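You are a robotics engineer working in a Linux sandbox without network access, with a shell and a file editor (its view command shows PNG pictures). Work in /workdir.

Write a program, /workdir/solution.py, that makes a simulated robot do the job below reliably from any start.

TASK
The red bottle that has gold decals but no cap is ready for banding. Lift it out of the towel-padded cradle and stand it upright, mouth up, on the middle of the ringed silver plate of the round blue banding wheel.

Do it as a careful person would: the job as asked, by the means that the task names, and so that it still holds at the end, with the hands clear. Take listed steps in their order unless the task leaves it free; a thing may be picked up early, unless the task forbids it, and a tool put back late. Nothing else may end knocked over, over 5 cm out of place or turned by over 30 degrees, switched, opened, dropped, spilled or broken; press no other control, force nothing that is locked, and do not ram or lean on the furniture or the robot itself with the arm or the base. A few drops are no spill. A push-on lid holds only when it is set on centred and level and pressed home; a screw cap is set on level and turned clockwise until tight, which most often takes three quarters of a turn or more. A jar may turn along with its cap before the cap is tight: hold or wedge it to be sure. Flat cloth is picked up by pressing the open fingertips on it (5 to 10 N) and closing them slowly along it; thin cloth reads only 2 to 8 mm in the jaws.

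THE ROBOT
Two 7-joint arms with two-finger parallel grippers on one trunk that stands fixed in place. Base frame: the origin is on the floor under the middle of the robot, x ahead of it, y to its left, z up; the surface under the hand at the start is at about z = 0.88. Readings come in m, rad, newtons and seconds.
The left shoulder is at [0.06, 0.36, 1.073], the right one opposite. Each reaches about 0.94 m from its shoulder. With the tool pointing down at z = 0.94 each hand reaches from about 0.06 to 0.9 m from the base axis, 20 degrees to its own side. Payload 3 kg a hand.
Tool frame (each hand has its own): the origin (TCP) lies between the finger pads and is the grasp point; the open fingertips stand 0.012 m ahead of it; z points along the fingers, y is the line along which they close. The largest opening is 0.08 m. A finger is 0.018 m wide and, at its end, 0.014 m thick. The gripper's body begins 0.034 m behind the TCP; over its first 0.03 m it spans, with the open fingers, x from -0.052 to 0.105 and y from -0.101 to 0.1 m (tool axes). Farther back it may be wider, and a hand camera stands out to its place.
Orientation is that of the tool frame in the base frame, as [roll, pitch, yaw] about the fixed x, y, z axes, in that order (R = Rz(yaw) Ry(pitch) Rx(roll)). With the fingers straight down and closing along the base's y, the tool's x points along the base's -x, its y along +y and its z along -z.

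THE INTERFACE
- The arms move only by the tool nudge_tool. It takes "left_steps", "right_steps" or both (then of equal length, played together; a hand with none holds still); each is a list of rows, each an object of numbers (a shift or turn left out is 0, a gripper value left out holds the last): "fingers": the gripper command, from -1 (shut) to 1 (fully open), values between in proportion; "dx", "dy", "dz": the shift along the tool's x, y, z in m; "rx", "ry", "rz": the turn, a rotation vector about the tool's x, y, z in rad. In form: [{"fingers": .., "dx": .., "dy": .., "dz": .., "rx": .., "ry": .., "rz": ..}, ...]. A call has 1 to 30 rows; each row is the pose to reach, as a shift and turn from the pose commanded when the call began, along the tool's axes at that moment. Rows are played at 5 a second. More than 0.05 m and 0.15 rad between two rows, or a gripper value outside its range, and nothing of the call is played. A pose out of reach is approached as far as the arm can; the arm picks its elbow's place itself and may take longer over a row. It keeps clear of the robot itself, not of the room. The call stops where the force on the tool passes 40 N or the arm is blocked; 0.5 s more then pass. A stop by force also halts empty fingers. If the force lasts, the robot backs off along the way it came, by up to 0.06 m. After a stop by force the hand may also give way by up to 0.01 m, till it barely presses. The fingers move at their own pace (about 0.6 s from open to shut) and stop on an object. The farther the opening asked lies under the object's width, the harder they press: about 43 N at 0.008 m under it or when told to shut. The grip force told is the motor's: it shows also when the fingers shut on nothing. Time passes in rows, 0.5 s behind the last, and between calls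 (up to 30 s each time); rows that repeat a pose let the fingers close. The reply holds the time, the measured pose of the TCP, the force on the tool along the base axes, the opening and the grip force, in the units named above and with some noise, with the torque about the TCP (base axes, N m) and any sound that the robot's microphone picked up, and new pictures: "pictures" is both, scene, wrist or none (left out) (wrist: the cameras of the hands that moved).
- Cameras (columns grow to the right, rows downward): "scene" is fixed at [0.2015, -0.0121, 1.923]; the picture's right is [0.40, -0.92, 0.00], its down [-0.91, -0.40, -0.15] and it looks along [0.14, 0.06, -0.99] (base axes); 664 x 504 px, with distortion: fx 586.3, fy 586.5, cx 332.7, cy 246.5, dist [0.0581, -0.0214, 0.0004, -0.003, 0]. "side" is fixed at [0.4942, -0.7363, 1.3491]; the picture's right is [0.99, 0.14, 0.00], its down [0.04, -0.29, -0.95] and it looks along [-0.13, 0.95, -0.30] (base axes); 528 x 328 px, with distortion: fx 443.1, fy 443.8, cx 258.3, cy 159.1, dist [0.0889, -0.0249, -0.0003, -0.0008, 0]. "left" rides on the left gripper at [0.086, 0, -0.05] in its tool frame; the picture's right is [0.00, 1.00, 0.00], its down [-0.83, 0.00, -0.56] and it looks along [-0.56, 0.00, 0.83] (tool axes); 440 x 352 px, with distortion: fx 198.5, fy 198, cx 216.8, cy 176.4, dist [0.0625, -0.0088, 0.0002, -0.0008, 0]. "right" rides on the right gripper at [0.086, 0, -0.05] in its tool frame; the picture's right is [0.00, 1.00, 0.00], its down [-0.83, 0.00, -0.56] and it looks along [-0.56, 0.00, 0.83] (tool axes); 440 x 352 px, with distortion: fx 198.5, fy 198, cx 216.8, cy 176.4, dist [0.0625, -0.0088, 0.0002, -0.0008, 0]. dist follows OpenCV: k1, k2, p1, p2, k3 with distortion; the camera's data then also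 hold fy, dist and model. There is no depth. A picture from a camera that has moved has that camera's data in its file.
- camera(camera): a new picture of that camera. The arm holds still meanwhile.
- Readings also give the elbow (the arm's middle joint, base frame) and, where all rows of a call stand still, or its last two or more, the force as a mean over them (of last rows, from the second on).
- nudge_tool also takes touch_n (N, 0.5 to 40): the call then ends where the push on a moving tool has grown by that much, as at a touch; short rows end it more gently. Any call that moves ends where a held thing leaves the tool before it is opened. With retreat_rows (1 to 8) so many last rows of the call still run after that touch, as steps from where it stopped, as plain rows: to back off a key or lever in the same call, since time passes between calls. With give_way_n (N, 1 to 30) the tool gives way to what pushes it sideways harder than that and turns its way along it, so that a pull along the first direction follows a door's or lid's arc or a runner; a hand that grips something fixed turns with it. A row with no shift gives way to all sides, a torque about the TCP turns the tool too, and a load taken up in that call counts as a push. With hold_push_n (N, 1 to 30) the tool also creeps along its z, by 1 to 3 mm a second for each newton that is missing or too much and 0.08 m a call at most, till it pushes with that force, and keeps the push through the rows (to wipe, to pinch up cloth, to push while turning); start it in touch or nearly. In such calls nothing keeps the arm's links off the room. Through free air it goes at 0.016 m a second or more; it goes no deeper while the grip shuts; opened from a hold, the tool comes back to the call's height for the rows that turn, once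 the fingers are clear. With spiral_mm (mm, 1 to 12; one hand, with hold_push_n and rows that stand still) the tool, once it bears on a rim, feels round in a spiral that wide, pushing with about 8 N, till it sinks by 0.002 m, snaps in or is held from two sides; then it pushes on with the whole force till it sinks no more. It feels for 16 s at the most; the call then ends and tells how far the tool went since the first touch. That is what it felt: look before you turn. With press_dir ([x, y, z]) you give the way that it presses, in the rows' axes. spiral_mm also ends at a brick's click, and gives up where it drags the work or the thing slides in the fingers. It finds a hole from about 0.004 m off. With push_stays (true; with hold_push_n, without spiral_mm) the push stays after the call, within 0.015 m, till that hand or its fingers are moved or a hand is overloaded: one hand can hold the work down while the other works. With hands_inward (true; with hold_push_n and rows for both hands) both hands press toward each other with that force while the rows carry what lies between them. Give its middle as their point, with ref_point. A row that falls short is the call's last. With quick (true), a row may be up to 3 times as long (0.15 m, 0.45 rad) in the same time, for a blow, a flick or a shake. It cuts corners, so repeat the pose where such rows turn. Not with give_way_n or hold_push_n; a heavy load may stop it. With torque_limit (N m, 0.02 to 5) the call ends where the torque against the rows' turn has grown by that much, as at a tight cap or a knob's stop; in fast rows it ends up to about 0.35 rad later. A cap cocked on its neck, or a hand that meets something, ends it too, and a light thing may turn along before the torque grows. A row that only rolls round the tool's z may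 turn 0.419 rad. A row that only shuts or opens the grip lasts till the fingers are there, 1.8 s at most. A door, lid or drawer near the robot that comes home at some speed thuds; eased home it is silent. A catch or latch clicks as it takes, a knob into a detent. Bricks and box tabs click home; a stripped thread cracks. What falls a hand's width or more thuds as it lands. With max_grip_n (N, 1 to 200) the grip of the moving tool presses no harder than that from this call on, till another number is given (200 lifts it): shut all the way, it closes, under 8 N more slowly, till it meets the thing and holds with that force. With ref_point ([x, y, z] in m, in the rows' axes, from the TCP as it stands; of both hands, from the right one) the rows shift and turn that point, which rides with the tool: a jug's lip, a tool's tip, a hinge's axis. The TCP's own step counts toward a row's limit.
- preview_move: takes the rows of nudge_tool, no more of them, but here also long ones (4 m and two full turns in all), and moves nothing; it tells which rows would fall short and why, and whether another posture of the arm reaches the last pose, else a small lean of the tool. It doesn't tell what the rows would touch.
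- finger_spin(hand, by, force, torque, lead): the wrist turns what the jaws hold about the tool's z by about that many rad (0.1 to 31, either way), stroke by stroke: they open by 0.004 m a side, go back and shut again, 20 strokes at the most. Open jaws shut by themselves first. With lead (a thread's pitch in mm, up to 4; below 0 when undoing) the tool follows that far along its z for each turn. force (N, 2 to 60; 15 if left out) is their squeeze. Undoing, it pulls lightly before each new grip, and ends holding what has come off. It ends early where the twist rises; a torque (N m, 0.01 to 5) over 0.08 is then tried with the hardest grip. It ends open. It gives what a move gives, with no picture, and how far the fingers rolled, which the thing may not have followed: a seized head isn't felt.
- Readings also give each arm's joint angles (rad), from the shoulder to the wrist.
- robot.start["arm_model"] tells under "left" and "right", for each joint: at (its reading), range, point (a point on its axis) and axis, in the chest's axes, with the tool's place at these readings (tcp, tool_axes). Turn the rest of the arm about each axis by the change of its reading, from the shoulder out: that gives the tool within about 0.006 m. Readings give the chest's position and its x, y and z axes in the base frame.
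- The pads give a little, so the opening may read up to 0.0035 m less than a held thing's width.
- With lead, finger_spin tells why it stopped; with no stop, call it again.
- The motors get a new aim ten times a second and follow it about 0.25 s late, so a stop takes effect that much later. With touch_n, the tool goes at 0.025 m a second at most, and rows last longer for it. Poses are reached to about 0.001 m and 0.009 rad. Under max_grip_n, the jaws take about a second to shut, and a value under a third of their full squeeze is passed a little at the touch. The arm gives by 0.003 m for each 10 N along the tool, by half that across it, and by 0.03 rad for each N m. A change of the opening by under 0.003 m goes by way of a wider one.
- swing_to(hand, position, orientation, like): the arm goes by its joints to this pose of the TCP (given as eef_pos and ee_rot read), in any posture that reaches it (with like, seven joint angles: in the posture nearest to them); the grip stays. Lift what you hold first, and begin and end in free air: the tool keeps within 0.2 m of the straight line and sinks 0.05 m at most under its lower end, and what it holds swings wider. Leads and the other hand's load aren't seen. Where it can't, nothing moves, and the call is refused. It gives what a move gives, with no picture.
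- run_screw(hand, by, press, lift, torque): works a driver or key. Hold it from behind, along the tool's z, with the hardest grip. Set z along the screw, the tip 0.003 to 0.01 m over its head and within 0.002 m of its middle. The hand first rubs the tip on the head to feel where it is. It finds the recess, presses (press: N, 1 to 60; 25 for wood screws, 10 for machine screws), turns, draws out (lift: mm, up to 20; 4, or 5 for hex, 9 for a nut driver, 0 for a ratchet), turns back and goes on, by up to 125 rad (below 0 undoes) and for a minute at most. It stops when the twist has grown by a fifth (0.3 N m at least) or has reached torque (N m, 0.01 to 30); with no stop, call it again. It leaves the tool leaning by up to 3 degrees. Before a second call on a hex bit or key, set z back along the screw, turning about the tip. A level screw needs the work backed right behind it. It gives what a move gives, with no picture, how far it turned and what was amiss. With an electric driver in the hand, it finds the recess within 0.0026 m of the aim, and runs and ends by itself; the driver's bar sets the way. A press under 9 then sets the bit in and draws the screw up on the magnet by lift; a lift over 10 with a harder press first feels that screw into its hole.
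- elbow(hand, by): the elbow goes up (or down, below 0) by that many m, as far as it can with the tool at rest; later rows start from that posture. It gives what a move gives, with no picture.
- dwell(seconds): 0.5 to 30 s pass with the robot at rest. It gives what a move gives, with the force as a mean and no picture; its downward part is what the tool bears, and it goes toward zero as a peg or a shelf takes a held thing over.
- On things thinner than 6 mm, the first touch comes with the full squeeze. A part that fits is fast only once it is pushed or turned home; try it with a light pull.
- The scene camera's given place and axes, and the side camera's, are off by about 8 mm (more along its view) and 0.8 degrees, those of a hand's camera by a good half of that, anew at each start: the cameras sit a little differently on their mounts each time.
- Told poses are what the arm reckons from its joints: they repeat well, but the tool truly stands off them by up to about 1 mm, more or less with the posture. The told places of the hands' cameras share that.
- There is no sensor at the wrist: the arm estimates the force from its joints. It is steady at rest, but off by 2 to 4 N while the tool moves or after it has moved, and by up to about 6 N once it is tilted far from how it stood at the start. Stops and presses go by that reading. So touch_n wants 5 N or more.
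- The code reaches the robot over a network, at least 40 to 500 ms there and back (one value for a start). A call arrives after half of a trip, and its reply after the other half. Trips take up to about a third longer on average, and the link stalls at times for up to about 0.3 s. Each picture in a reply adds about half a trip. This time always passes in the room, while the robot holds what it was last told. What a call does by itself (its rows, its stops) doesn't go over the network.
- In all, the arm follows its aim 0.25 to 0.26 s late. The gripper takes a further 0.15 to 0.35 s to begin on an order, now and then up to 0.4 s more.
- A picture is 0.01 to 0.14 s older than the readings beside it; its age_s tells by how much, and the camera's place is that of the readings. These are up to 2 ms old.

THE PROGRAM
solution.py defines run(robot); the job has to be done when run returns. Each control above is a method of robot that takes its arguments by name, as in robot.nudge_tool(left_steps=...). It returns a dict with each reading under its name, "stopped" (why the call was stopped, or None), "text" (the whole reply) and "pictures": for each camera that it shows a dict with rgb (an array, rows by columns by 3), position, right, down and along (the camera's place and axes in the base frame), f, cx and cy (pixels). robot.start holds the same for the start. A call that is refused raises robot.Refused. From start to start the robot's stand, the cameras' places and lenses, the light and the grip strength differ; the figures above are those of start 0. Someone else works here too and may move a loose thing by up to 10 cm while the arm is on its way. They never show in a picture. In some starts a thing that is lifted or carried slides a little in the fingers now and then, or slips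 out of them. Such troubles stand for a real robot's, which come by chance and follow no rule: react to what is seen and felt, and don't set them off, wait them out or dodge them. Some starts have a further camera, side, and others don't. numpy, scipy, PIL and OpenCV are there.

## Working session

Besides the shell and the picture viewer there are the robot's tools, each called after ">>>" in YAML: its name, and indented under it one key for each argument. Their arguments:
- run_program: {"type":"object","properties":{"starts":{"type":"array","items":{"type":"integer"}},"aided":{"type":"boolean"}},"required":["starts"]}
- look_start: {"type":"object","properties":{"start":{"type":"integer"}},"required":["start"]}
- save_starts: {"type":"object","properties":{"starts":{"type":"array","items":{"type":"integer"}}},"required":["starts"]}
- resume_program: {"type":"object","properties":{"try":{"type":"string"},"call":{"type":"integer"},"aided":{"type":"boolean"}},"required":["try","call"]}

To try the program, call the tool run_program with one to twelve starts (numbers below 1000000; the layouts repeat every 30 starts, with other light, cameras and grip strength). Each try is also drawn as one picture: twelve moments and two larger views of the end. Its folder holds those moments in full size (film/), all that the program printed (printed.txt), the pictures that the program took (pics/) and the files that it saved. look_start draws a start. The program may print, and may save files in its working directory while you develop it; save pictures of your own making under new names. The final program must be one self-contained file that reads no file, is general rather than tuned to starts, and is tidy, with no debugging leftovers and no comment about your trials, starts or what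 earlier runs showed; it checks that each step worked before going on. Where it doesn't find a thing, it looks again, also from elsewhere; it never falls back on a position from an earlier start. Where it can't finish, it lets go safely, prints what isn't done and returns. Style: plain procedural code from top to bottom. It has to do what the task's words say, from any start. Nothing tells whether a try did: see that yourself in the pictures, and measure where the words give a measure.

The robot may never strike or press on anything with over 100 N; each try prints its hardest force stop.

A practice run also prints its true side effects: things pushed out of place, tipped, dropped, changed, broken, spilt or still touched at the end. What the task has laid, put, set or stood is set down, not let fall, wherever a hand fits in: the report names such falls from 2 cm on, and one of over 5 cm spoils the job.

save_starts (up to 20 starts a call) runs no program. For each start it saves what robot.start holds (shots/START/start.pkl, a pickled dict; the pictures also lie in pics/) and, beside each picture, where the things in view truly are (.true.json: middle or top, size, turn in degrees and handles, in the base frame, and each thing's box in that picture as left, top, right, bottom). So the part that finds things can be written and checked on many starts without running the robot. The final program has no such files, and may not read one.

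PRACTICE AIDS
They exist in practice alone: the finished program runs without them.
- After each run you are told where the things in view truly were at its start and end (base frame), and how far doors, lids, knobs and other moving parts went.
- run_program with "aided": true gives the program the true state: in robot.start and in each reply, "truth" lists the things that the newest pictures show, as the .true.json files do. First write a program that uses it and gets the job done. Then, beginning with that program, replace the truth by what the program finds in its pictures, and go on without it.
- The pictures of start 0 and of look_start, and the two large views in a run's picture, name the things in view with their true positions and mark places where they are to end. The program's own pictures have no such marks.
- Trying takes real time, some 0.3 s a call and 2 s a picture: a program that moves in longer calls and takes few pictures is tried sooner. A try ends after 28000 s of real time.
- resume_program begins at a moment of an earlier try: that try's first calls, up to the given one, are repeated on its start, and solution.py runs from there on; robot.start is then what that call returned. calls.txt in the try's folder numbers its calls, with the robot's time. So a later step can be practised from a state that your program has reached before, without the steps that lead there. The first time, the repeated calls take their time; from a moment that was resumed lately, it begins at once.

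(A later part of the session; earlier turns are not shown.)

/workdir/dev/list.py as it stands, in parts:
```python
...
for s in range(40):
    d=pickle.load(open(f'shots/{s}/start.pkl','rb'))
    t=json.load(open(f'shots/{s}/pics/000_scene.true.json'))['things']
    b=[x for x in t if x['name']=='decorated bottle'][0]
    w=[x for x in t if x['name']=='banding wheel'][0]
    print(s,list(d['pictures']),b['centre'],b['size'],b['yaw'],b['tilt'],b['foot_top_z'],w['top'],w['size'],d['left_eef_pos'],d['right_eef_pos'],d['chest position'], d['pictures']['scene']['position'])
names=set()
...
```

View /workdir/dev/m0.png

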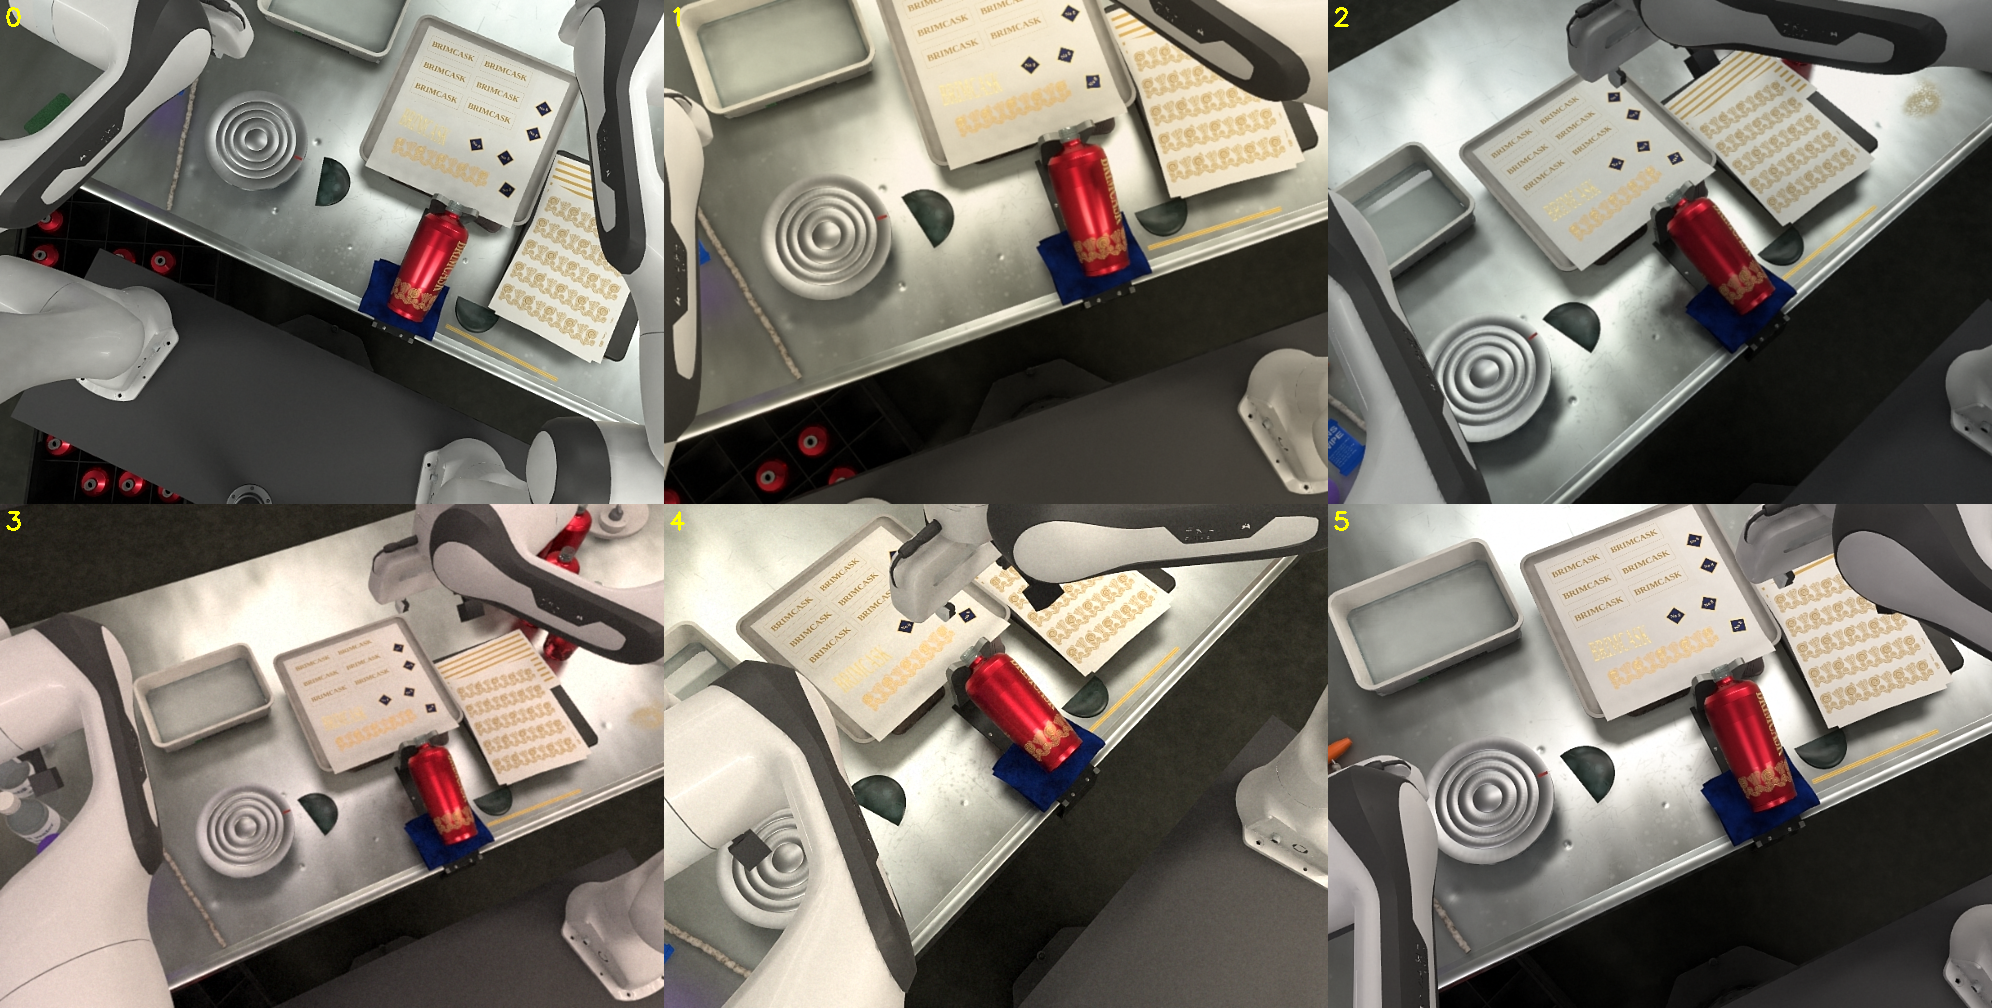

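View /workdir/dev/m2.png

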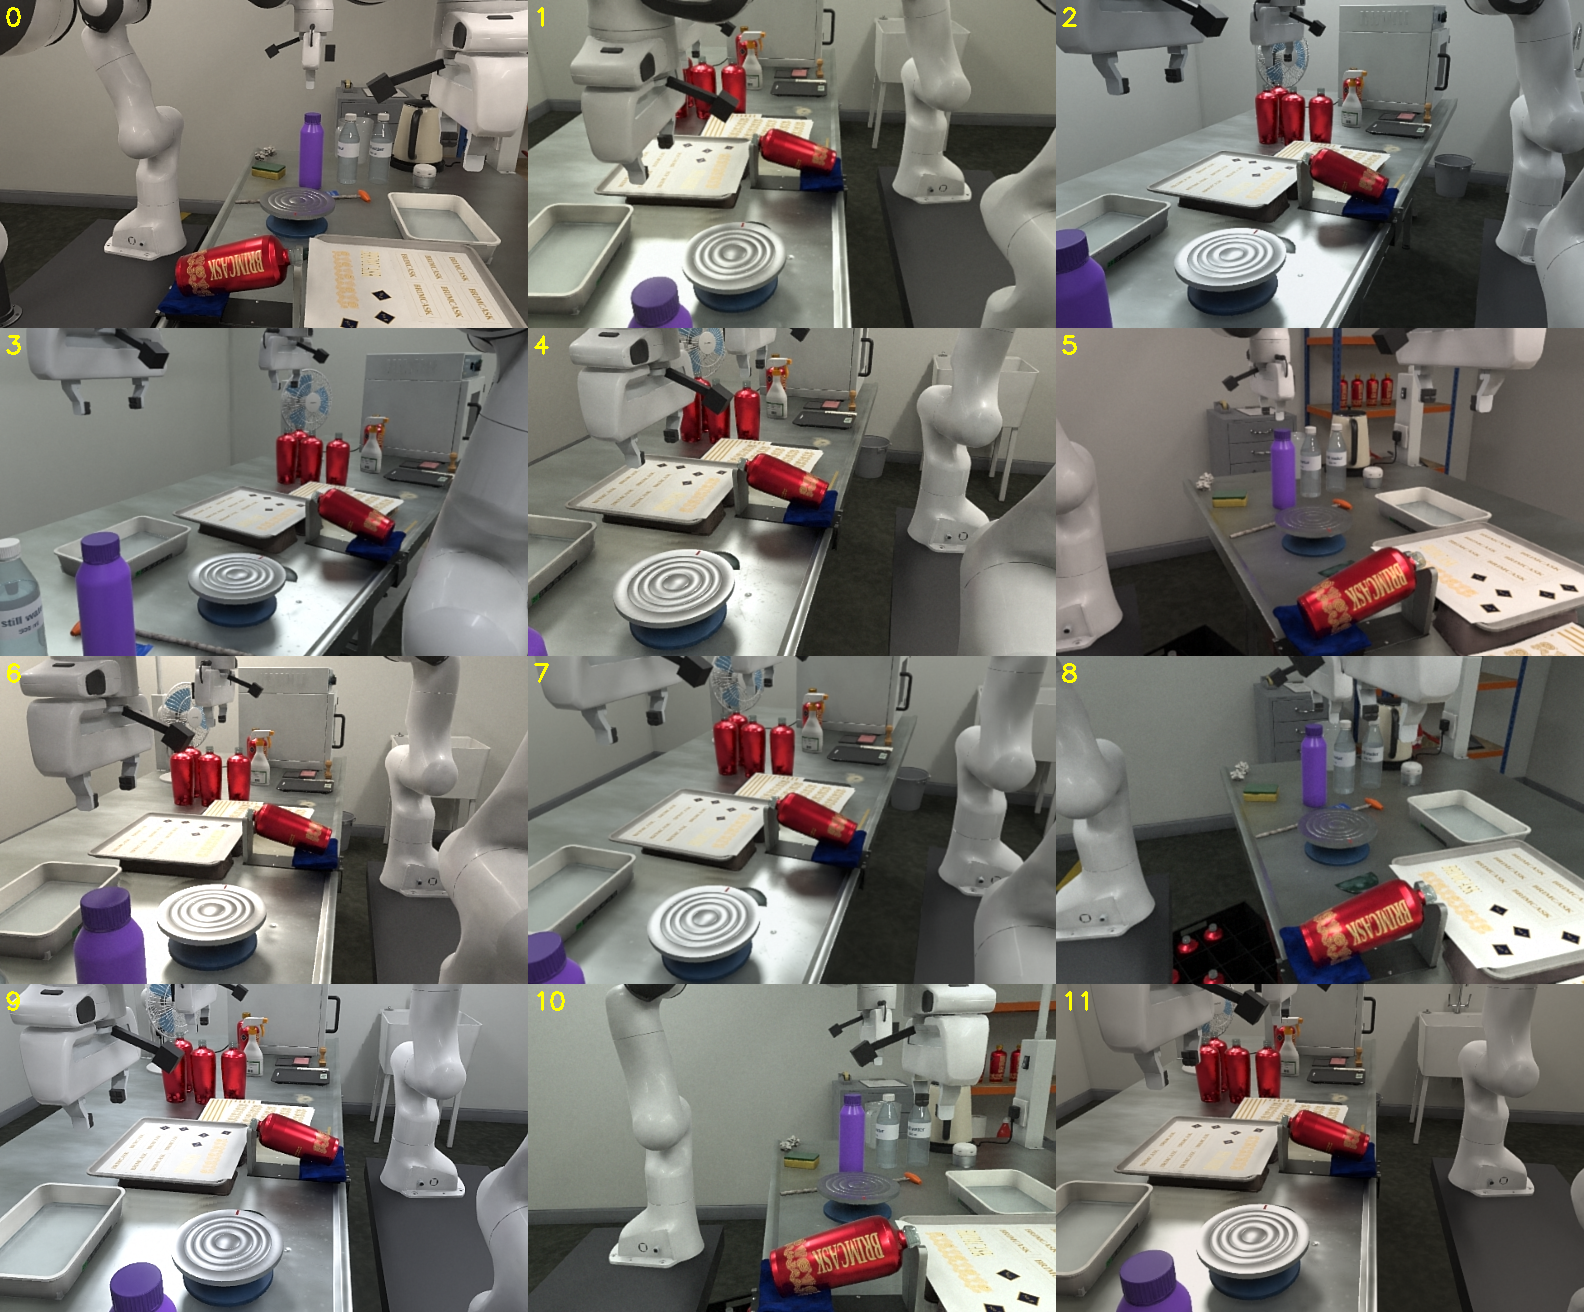

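```bash
cd /workdir; cat > dev/crop.py <<'E'
import sys,pickle,numpy as np,cv2,json
cam=sys.argv[1]; out=sys.argv[2]; cols=int(sys.argv[3]); ss=[int(x) for x in sys.argv[4:]]
ims=[]
for s in ss:
    d=pickle.load(open(f'shots/{s}/start.pkl','rb'))
    t=json.load(open(f'shots/{s}/pics/000_{cam}.true.json'))['things']
    b=[x for x in t if x['name']=='decorated bottle'][0]
    if 'box' not in b: continue
    l,tp,r,bt=b['box']; cx=(l+r)//2; cy=(tp+bt)//2; R=max(r-l,bt-tp)//2+25
    im=d['pictures'][cam]['rgb'][:,:,::-1].copy()
    im=cv2.copyMakeBorder(im,200,200,200,200,0)
    c=im[cy+200-R:cy+200+R,cx+200-R:cx+200+R]
    c=cv2.resize(c,(640,640),interpolation=cv2.INTER_CUBIC)
    cv2.putText(c,str(s),(5,25),0,0.8,(0,255,255),2)
    ims.append(c)
h=w=640
rows=(len(ims)+cols-1)//cols
M=np.zeros((rows*h,cols*w,3),np.uint8)
for k,i in enumerate(ims):
    M[(k//cols)*h:(k//cols)*h+i.shape[0],(k%cols)*w:(k%cols)*w+i.shape[1]]=i
cv2.imwrite(out,M)
E
python3 dev/crop.py side dev/c0.png 3 0 8 10 5 4 9; python3 dev/crop.py scene dev/c1.png 3 1 5 11 12 14 21; python3 -c "
import json
for c in ['scene','left','right','side']:
  for s in range(40):
    for x in json.load(open(f'shots/{s}/pics/000_{c}.true.json'))['things']:
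      if x['name'] in ('blue towel','banding wheel','large rubber squeegee','small rubber squeegee','grey tub','water bottle','bottle swab','black tray') and s%3==0 and s<12 and c in('scene','left'): print(s,c,x)
" | cut -c1-400 | head -30
```

```text
0 scene {'name': 'banding wheel', 'top': [0.45, 0.25, 0.943], 'size': [0.12, 0.12], 'yaw': -90.0}
3 scene {'name': 'banding wheel', 'top': [0.45, 0.25, 0.943], 'size': [0.12, 0.12], 'yaw': -90.0}
3 scene {'name': 'water bottle', 'centre': [0.585, 0.575, 0.984], 'size': [0.062, 0.062, 0.208], 'yaw': -90.0, 'tilt': 0, 'foot_top_z': [0.88, 1.088], 'box': [3, 293, 71, 342]}
6 scene {'name': 'banding wheel', 'top': [0.45, 0.25, 0.943], 'size': [0.12, 0.12], 'yaw': -90.0}
6 scene {'name': 'water bottle', 'centre': [0.585, 0.575, 0.984], 'size': [0.062, 0.062, 0.208], 'yaw': -90.0, 'tilt': 0, 'foot_top_z': [0.88, 1.088]}
6 scene {'name': 'bottle swab', 'centre': [0.456, 0.399, 0.886], 'size': [0.368, 0.072, 0.015], 'yaw': 15.0, 'tilt': 0, 'foot_top_z': [0.877, 0.895], 'box': [-6, 354, 205, 493]}
9 scene {'name': 'banding wheel', 'top': [0.45, 0.25, 0.943], 'size': [0.12, 0.12], 'yaw': -90.0}
0 left {'name': 'banding wheel', 'top': [0.45, 0.25, 0.943], 'size': [0.12, 0.12], 'yaw': -90.0}
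3 left {'name': 'banding wheel', 'top': [0.45, 0.25, 0.943], 'size': [0.12, 0.12], 'yaw': -90.0}
3 left {'name': 'water bottle', 'centre': [0.585, 0.575, 0.984], 'size': [0.062, 0.062, 0.208], 'yaw': -90.0, 'tilt': 0, 'foot_top_z': [0.88, 1.088], 'box': [272, 94, 340, 158]}
6 left {'name': 'banding wheel', 'top': [0.45, 0.25, 0.943], 'size': [0.12, 0.12], 'yaw': -90.0}
6 left {'name': 'water bottle', 'centre': [0.585, 0.575, 0.984], 'size': [0.062, 0.062, 0.208], 'yaw': -90.0, 'tilt': 0, 'foot_top_z': [0.88, 1.088], 'box': [299, 116, 414, 215]}
6 left {'name': 'bottle swab', 'centre': [0.456, 0.399, 0.886], 'size': [0.368, 0.072, 0.015], 'yaw': 15.0, 'tilt': 0, 'foot_top_z': [0.877, 0.895], 'box': [205, -1, 264, 163]}
9 left {'name': 'banding wheel', 'top': [0.45, 0.25, 0.943], 'size': [0.12, 0.12], 'yaw': -90.0}
```

View /workdir/dev/c0.png

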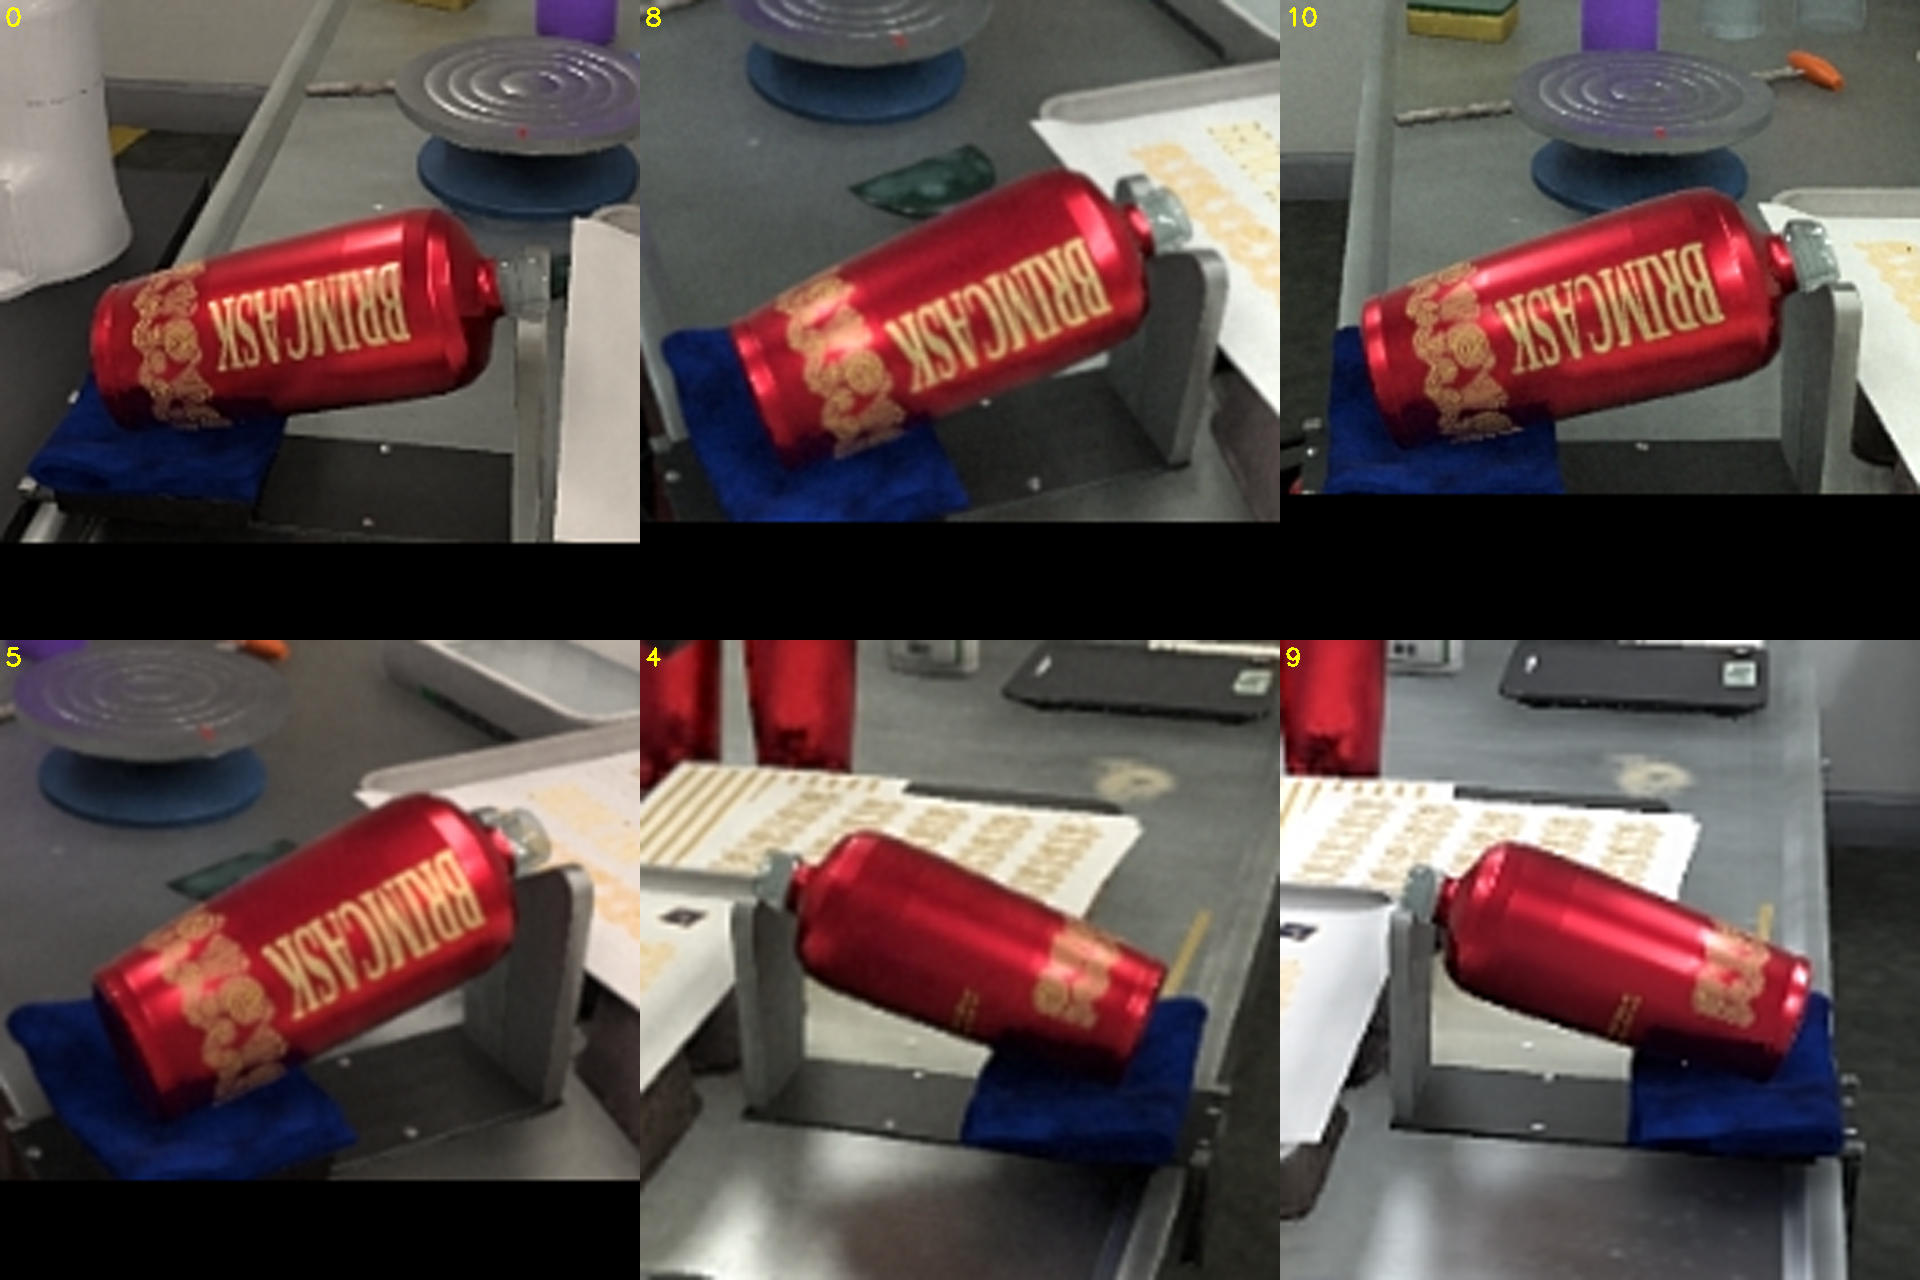

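View /workdir/dev/c1.png

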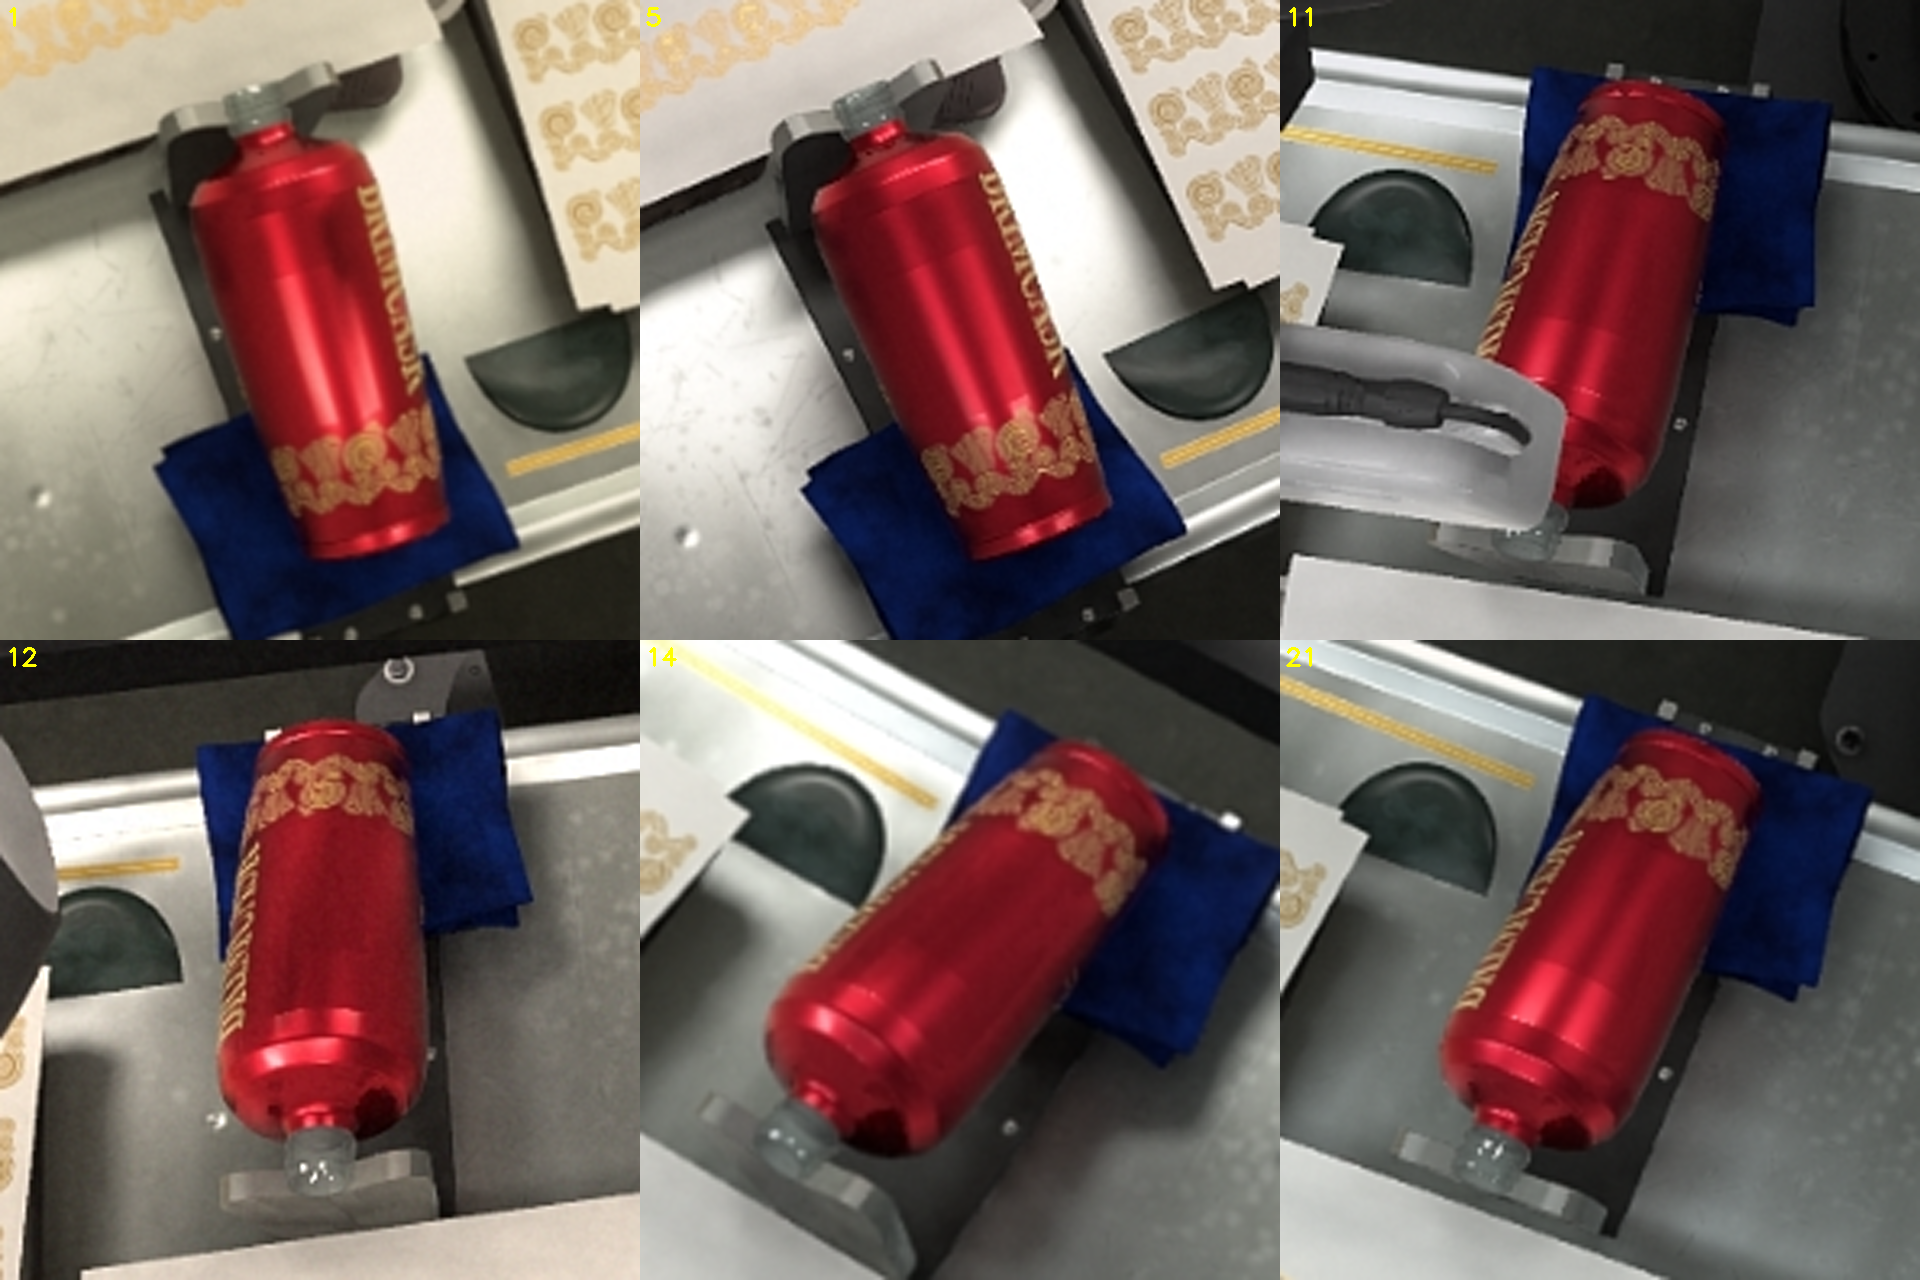

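```bash
cd /workdir; cat > dev/kin.py <<'E'
import pickle,numpy as np
from scipy.spatial.transform import Rotation as Rot
from scipy.optimize import least_squares
D=pickle.load(open('/workdir/shots/0/start.pkl','rb'))
CH=np.array([0,0,1.073])
def fk(hand,q):
    m=D['arm_model'][hand]
    R=np.eye(3); t=np.zeros(3); pts=[]; axs=[]
    for i in range(7):
        p=np.array(m['point'][i]); a=np.array(m['axis'][i]); a=a/np.linalg.norm(a)
        pts.append(R@p+t+CH); axs.append(R@a)
        Ri=Rot.from_rotvec(a*(q[i]-m['at'][i])).as_matrix()
        t=R@(p-Ri@p)+t; R=R@Ri
    return R@np.array(m['tcp'])+t+CH, R@np.array(m['tool_axes']).T, np.array(pts), np.array(axs)
def lim(hand): return np.array(D['arm_model'][hand]['range'])
def ik(hand,p,R,q0,w=0.003):
    L=lim(hand)
    def f(q):
        a,b,_,_=fk(hand,q)
        return np.r_[a-p,0.3*Rot.from_matrix(b@R.T).as_rotvec(),w*(q-q0)]
    r=least_squares(f,np.clip(q0,L[:,0]+1e-3,L[:,1]-1e-3),bounds=(L[:,0],L[:,1]))
    return r.x,np.linalg.norm(r.fun[:6])
def frame(z,x):
    z=np.array(z,float); z/=np.linalg.norm(z); x=np.array(x,float); x=x-z*(x@z); x/=np.linalg.norm(x)
    return np.c_[x,np.cross(z,x),z]
E
cat > dev/k1.py <<'E'
import sys; sys.path.insert(0,'dev')
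from kin import *
np.set_printoptions(precision=2,suppress=True,linewidth=200)
rng=np.random.default_rng(0)
def sols(hand,p,R,n=25):
    L=lim(hand); out=[]
    for k in range(n):
        q0=L[:,0]+(L[:,1]-L[:,0])*(0.15+0.7*rng.random(7)); q0[0]*=0.5; q0[2]*=0.5
        q,e=ik(hand,p,R,q0)
        if e<2e-3:
            _,_,pts,_=fk(hand,q)
            out.append((min((q-L[:,0]).min(),(L[:,1]-q).min()),q,pts[3],pts[4]))
    return out
a=np.array([np.cos(.297),0,np.sin(.297)]); n=np.array([-a[2],0,a[0]])
for hand in ['right','left']:
  for dx in [0,0.1]:
    print(hand,dx,'grasp')
    for s in sorted(sols(hand,np.array([.376+dx,-.107,.97])-0.035*a,frame(-n,a)),key=lambda s:-s[0])[:2]: print('   ',*s)
    for az in [-60,-30,0,20,40,60,90,120]:
        z=[np.cos(np.radians(az)),np.sin(np.radians(az)),0]
        S=[s for s in sols(hand,np.array([.45+dx,.25,1.012]),frame(z,[0,0,1])) if s[2][2]>1.1 and s[3][2]>0.99]
        print(hand,dx,'place',az,len(S))
        for s in sorted(S,key=lambda s:-s[0])[:2]: print('   ',round(s[0],2),*s[1:])
E
time python3 dev/k1.py
```

```text
right 0 grasp
    0.27700072477161575 [-1.04  1.42  1.88  2.76 -1.52  1.59 -1.4 ] [ 0.28 -0.59  1.15] [ 0.3  -0.19  1.16]
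    0.27668421933092935 [-1.04  1.4   1.88  2.76 -1.51  1.57 -1.4 ] [ 0.28 -0.59  1.15] [ 0.3  -0.19  1.16]
right 0 place -60 0
right 0 place -30 11
    0.79 [ 1.29  0.93  0.03  1.2  -1.45  1.8  -0.99] [ 0.14 -0.07  1.19] [0.23 0.29 1.06]
    0.79 [ 1.25  0.94  0.09  1.19 -1.49  1.83 -0.99] [ 0.15 -0.07  1.19] [0.23 0.29 1.06]
right 0 place 0 18
    1.11 [ 1.41  0.61 -0.19  1.74 -1.73  1.27 -0.75] [ 0.12 -0.12  1.28] [0.24 0.19 1.08]
    1.11 [ 1.43  0.62 -0.22  1.74 -1.71  1.26 -0.75] [ 0.11 -0.12  1.28] [0.24 0.19 1.08]
right 0 place 20 9
    0.71 [ 1.25  0.48 -0.1   1.92 -2.16  1.06 -0.56] [ 0.14 -0.15  1.31] [0.27 0.14 1.09]
    0.69 [ 1.2   0.48 -0.04  1.93 -2.17  1.08 -0.57] [ 0.14 -0.16  1.32] [0.27 0.13 1.09]
right 0 place 40 11
    0.31 [-1.11 -0.79  2.06  1.92 -2.56  0.61  0.22] [ 0.01 -0.1   1.27] [0.28 0.13 1.1 ]
    0.3 [-1.22 -0.67  2.21  1.94 -2.57  0.68  0.09] [ 0.04 -0.12  1.29] [0.29 0.12 1.1 ]
right 0 place 60 0
right 0 place 90 15
    0.83 [-0.02  0.8   1.05  1.88  2.03  0.6   0.22] [ 0.32 -0.29  1.26] [0.43 0.04 1.1 ]
    0.78 [0.09 0.68 0.9  1.9  2.08 0.71 0.29] [ 0.29 -0.28  1.29] [0.42 0.04 1.1 ]
right 0 place 120 13
    1.08 [0.71 0.65 0.03 1.68 1.71 1.4  0.8 ] [ 0.25 -0.19  1.28] [0.5  0.04 1.07]
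    1.08 [0.64 0.65 0.12 1.68 1.67 1.36 0.8 ] [ 0.26 -0.2   1.27] [0.5  0.04 1.07]
right 0.1 grasp
    0.46590649947427476 [-1.23  0.61  1.82  2.57 -1.16  0.83 -1.71] [ 0.19 -0.49  1.34] [ 0.37 -0.19  1.15]
    0.46086480036575184 [-1.04  1.27  1.77  2.54 -1.53  1.42 -1.59] [ 0.28 -0.57  1.18] [ 0.38 -0.19  1.16]
right 0.1 place -60 0
right 0.1 place -30 12
    0.63 [ 1.19  1.09 -0.03  0.93 -1.49  1.67 -1.12] [ 0.18 -0.07  1.14] [0.33 0.29 1.05]
    0.63 [ 1.23  1.09 -0.11  0.93 -1.43  1.64 -1.12] [ 0.18 -0.06  1.14] [0.33 0.28 1.05]
right 0.1 place 0 12
    1.01 [ 1.2   0.72 -0.14  1.56 -1.83  1.16 -0.79] [ 0.17 -0.11  1.26] [0.34 0.19 1.07]
    0.9 [ 0.98  0.72  0.14  1.57 -1.96  1.27 -0.83] [ 0.2  -0.13  1.26] [0.34 0.19 1.07]
right 0.1 place 20 9
    0.7 [ 1.39  0.66 -0.47  1.69 -2.16  0.79 -0.46] [ 0.14 -0.12  1.28] [0.37 0.14 1.09]
    0.68 [-1.3  -1.04  1.99  1.63 -1.88  0.4  -0.22] [ 0.06 -0.06  1.2 ] [0.36 0.16 1.1 ]
right 0.1 place 40 10
    0.11 [-1.23 -1.21  1.87  1.64 -2.76  0.44  0.78] [ 0.03 -0.05  1.16] [0.35 0.16 1.07]
    0.07 [ 1.04  0.56 -0.12  1.75 -2.8   0.76 -0.19] [ 0.19 -0.16  1.3 ] [0.4 0.1 1.1]
right 0.1 place 60 9
    0.05 [ 0.11  0.81  0.89  1.71  2.81  0.62 -0.34] [ 0.32 -0.27  1.25] [0.47 0.06 1.1 ]
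    0.04 [ 0.25  0.7   0.71  1.73  2.82  0.66 -0.18] [ 0.29 -0.24  1.27] [0.46 0.06 1.1 ]
right 0.1 place 90 19
    0.97 [0.25 0.75 0.63 1.65 1.89 0.79 0.56] [ 0.3  -0.25  1.26] [0.5  0.04 1.09]
    0.96 [0.27 0.74 0.62 1.65 1.9  0.8  0.56] [ 0.3  -0.24  1.26] [0.5  0.04 1.09]
right 0.1 place 120 16
    0.84 [ 0.66  0.89 -0.03  1.28  1.65  1.49  0.97] [ 0.3  -0.18  1.21] [0.59 0.03 1.06]
    0.84 [ 0.66  0.89 -0.03  1.28  1.65  1.49  0.97] [ 0.3  -0.18  1.21] [0.59 0.03 1.06]
left 0 grasp
    0.8142451949693372 [-0.29  0.67  1.48  2.22 -1.15  1.07 -1.31] [0.28 0.34 1.32] [ 0.3  -0.02  1.16]
    0.8117349495628656 [-0.29  0.64  1.46  2.23 -1.12  1.05 -1.32] [0.27 0.34 1.32] [ 0.3  -0.02  1.16]
left 0 place -60 8
    0.15 [ 0.25 -0.23 -0.46  2.89  1.83  1.34  0.42] [0.07 0.4  1.4 ] [0.32 0.41 1.09]
    0.15 [ 0.2  -0.23 -0.4   2.89  1.84  1.35  0.42] [0.07 0.39 1.4 ] [0.32 0.41 1.09]
left 0 place -30 9
    0.07 [-2.01  0.93  1.81  2.97  2.58  0.7  -0.53] [0.03 0.61 1.28] [0.29 0.39 1.09]
    0.0 [ 0.63 -0.48 -0.62  3.04  2.61  1.    0.01] [0.02 0.45 1.38] [0.27 0.35 1.1 ]
left 0 place 0 12
    0.02 [-0.26 -0.56  0.86  3.02 -2.54  0.93  0.08] [-0.04  0.27  1.37] [0.24 0.24 1.1 ]
    0.0 [ 0.01 -0.46  0.52  3.04 -2.58  1.02 -0.07] [-0.02  0.32  1.39] [0.24 0.26 1.1 ]
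left 0 place 20 15
    0.1 [-0.16 -0.42  0.88  2.94 -1.97  1.07 -0.29] [-0.01  0.28  1.38] [0.25 0.2  1.1 ]
    0.1 [-0.13 -0.4   0.84  2.94 -1.98  1.09 -0.3 ] [-0.    0.29  1.39] [0.25 0.2  1.1 ]
left 0 place 40 16
    0.26 [-0.13 -0.17  0.93  2.78 -1.58  1.41 -0.46] [0.06 0.29 1.39] [0.27 0.15 1.09]
    0.26 [ 0.07 -0.14  0.73  2.78 -1.6   1.45 -0.46] [0.07 0.3  1.39] [0.27 0.15 1.09]
left 0 place 60 13
    0.49 [-0.07  0.12  0.89  2.55 -1.35  1.79 -0.48] [0.15 0.3  1.38] [0.31 0.09 1.09]
    0.49 [ 0.1   0.1   0.72  2.55 -1.34  1.77 -0.49] [0.15 0.3  1.38] [0.31 0.09 1.09]
left 0 place 90 15
    0.88 [-0.09  0.48  0.89  2.16 -1.08  2.25 -0.35] [0.26 0.31 1.33] [0.42 0.04 1.09]
    0.87 [ 0.16  0.38  0.62  2.17 -1.03  2.14 -0.41] [0.23 0.28 1.34] [0.42 0.04 1.09]
left 0 place 120 17
    1.04 [ 1.22  0.64 -0.72  1.89 -0.46  2.08 -0.68] [0.19 0.15 1.29] [0.51 0.04 1.08]
    1.03 [ 1.19  0.62 -0.67  1.89 -0.47  2.1  -0.66] [0.2  0.16 1.29] [0.51 0.04 1.08]
left 0.1 grasp
    0.9585386076838733 [-0.01  0.42  0.99  2.08 -0.84  0.82 -1.64] [0.23 0.29 1.34] [ 0.38 -0.02  1.16]
    0.9370859988065403 [ 0.29  0.29  0.65  2.1  -0.65  0.72 -1.76] [0.19 0.27 1.36] [ 0.37 -0.02  1.15]
left 0.1 place -60 13
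    0.45 [-1.08  0.07  0.94  2.59  1.89  1.34  0.46] [0.15 0.39 1.38] [0.41 0.41 1.09]
    0.45 [-0.92  0.06  0.78  2.59  1.89  1.35  0.47] [0.15 0.39 1.38] [0.41 0.41 1.09]
left 0.1 place -30 11
    0.3 [-1.68  0.64  1.66  2.69  2.56  0.81 -0.28] [0.12 0.55 1.33] [0.38 0.37 1.1 ]
    0.23 [ 0.65 -0.13 -0.59  2.75  2.63  1.09  0.17] [0.11 0.38 1.4 ] [0.36 0.34 1.1 ]
left 0.1 place 0 11
    0.12 [-0.55 -0.19  0.9   2.76 -2.75  1.05 -0.05] [0.09 0.3  1.39] [0.34 0.25 1.1 ]
    0.11 [-0.37 -0.16  0.72  2.76 -2.75  1.06 -0.08] [0.09 0.31 1.39] [0.34 0.26 1.1 ]
left 0.1 place 20 17
    0.41 [ 2.11  0.66 -1.61  2.63 -2.1   0.74 -0.05] [0.03 0.15 1.33] [0.35 0.18 1.1 ]
    0.39 [ 2.14  0.44 -1.65  2.65 -2.13  0.92 -0.16] [0.06 0.21 1.36] [0.35 0.19 1.1 ]
left 0.1 place 40 15
    0.5 [-1.09 -0.85  1.62  2.54 -1.4   0.69 -0.48] [0.02 0.11 1.28] [0.37 0.15 1.09]
    0.5 [-1.09 -0.91  1.61  2.54 -1.37  0.64 -0.49] [0.02 0.1  1.27] [0.36 0.15 1.09]
left 0.1 place 60 19
    0.72 [-0.02  0.31  0.71  2.32 -1.56  1.81 -0.57] [0.22 0.31 1.36] [0.41 0.09 1.09]
    0.72 [-0.07  0.32  0.76  2.32 -1.57  1.83 -0.57] [0.22 0.31 1.35] [0.41 0.09 1.09]
left 0.1 place 90 19
    1.12 [ 0.64  0.49 -0.02  1.91 -1.07  1.97 -0.64] [0.24 0.23 1.31] [0.5  0.04 1.08]
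    1.12 [ 0.55  0.49  0.09  1.91 -1.1   2.   -0.62] [0.25 0.24 1.31] [0.5  0.04 1.08]
left 0.1 place 120 18
    0.91 [ 0.9   0.82 -0.52  1.49 -0.59  2.18 -0.78] [0.26 0.17 1.24] [0.6  0.04 1.07]
    0.87 [ 0.71  0.77 -0.26  1.47 -0.69  2.26 -0.69] [0.28 0.2  1.25] [0.61 0.04 1.08]
real	0m41.457s
user	0m41.502s
sys	0m0.056s
```

```bash
cd /workdir; cat > dev/lib.py <<'E'
import numpy as np, cv2, pickle
from scipy.spatial.transform import Rotation as Rot
np.set_printoptions(precision=4,suppress=True,linewidth=200)
S={}
def unit(v):
    v=np.asarray(v,float); return v/np.linalg.norm(v)
def frame(z,x):
    z=unit(z); x=unit(np.asarray(x,float)-z*np.dot(x,z)); return np.c_[x,np.cross(z,x),z]
def pose(h):
    r=S['r']; return np.array(r[h+'_eef_pos']),Rot.from_euler('xyz',r[h+'_ee_rot']).as_matrix()
def keep(r):
    S['r']=r
    return r
def show(h,tag=''):
    r=S['r']; print(tag,h,'t',r['time_s'],'p',r[h+'_eef_pos'],'rot',r[h+'_ee_rot'],'F',r[h+'_wrist_force'],'M',r[h+'_moment'],'w',r[h+'_grip_width'],'g',r[h+'_grip_force'],'q',r[h+'_joint angles'],'stop',r['stopped'])
def move(robot,h,p,R=None,step=0.035,turn=0.12,fingers=None,**kw):
    p0,R0=pose(h)
    if R is None: R=R0
    rv=Rot.from_matrix(R0.T@R).as_rotvec(); d=np.asarray(p)-p0
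    n=max(1,int(np.ceil(max(np.linalg.norm(d)/step,np.linalg.norm(rv)/turn))))
    way=[(p0+d*k/n,R0@Rot.from_rotvec(rv*k/n).as_matrix()) for k in range(1,n+1)]
    for i in range(0,n,29):
        p0,R0=pose(h); rows=[]
        for q,Q in way[i:i+29]:
            row=dict(zip(('dx','dy','dz','rx','ry','rz'),map(float,np.r_[R0.T@(q-p0),Rot.from_matrix(R0.T@Q).as_rotvec()])))
            if fingers is not None: row['fingers']=fingers
            rows.append(row)
        r=keep(robot.nudge_tool(**{h+'_steps':rows},**kw))
        if r['stopped']: break
    return r
CAMP=np.array([0.086,0,-0.05]); CAMZ=unit([-0.5636,0,0.826])
def view(target,dist,look,xdir):
    # tool pose whose camera looks along `look` at target; xdir is roughly the tool's x
    Cb=frame(look,xdir); Ct=frame(CAMZ,[1,0,0]); R=Cb@Ct.T
    return np.asarray(target)-dist*unit(look)-R@CAMP,R
PICS=[]
def snap(robot,cam,tag=''):
    r=keep(robot.camera(camera=cam)); p=dict(r['pictures'][cam]); p['tag']=tag; p['cam']=cam; p['truth']=r.get('truth')
    p['state']={k:v for k,v in r.items() if k not in('pictures','truth','text')}
    PICS.append(p); pickle.dump(PICS,open('pics.pkl','wb')); return p
def thing(r,name):
    T=r['truth']
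    T=T['things'] if isinstance(T,dict) and 'things' in T else T
    return [x for x in T if x['name']==name][0]
E
cat > dev/e1.py <<'E'
def run(robot):
    keep(robot.start)
    print(type(robot.start['truth']), str(robot.start['truth'])[:300])
    c=np.array(thing(robot.start,'decorated bottle')['centre']); w=np.array(thing(robot.start,'banding wheel')['top'])
    p,R=view(w,0.30,[0.2,0,-1],[-1,0,0]); move(robot,'left',p,R); show('left'); snap(robot,'left','w1')
    p,R=view(w,0.22,[0.0,0,-1],[-1,0,0]); move(robot,'left',p,R); show('left'); snap(robot,'left','w2')
    p,R=view(w,0.28,[0.56,0,-0.83],[-1,0,0]); move(robot,'left',p,R); show('left'); snap(robot,'left','w3')
    move(robot,'left',[0.45,0.45,1.3],frame([0,0,-1],[-1,0,0]))
    p,R=view(c,0.26,[0.3,0,-1],[-1,0,0]); move(robot,'right',p,R); show('right'); snap(robot,'right','b1')
    p,R=view(c,0.22,[0,0.56,-0.83],[0,-1,0]); move(robot,'right',p,R); show('right'); snap(robot,'right','b2')
    p,R=view(c,0.20,[0,0.8,-0.6],[0,-1,0]); move(robot,'right',p,R); show('right'); snap(robot,'right','b3')
    p,R=view(c,0.20,[0,0.2,-1],[0,-1,0]); move(robot,'right',p,R); show('right'); snap(robot,'right','b4')
    p,R=view(c,0.22,[-0.3,0,-1],[1,-0.1,0]); move(robot,'right',p,R); show('right'); snap(robot,'right','b5')
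    a=np.array([np.cos(.297),0,np.sin(.297)]); n=np.array([-a[2],0,a[0]])
    move(robot,'right',c-0.035*a+0.10*n,frame(-n,a)); show('right'); snap(robot,'right','b6'); snap(robot,'side','s'); snap(robot,'scene','s')
    print(S['r']['text'])
E
cat dev/lib.py dev/e1.py > solution.py
```

```text
(no output)
```

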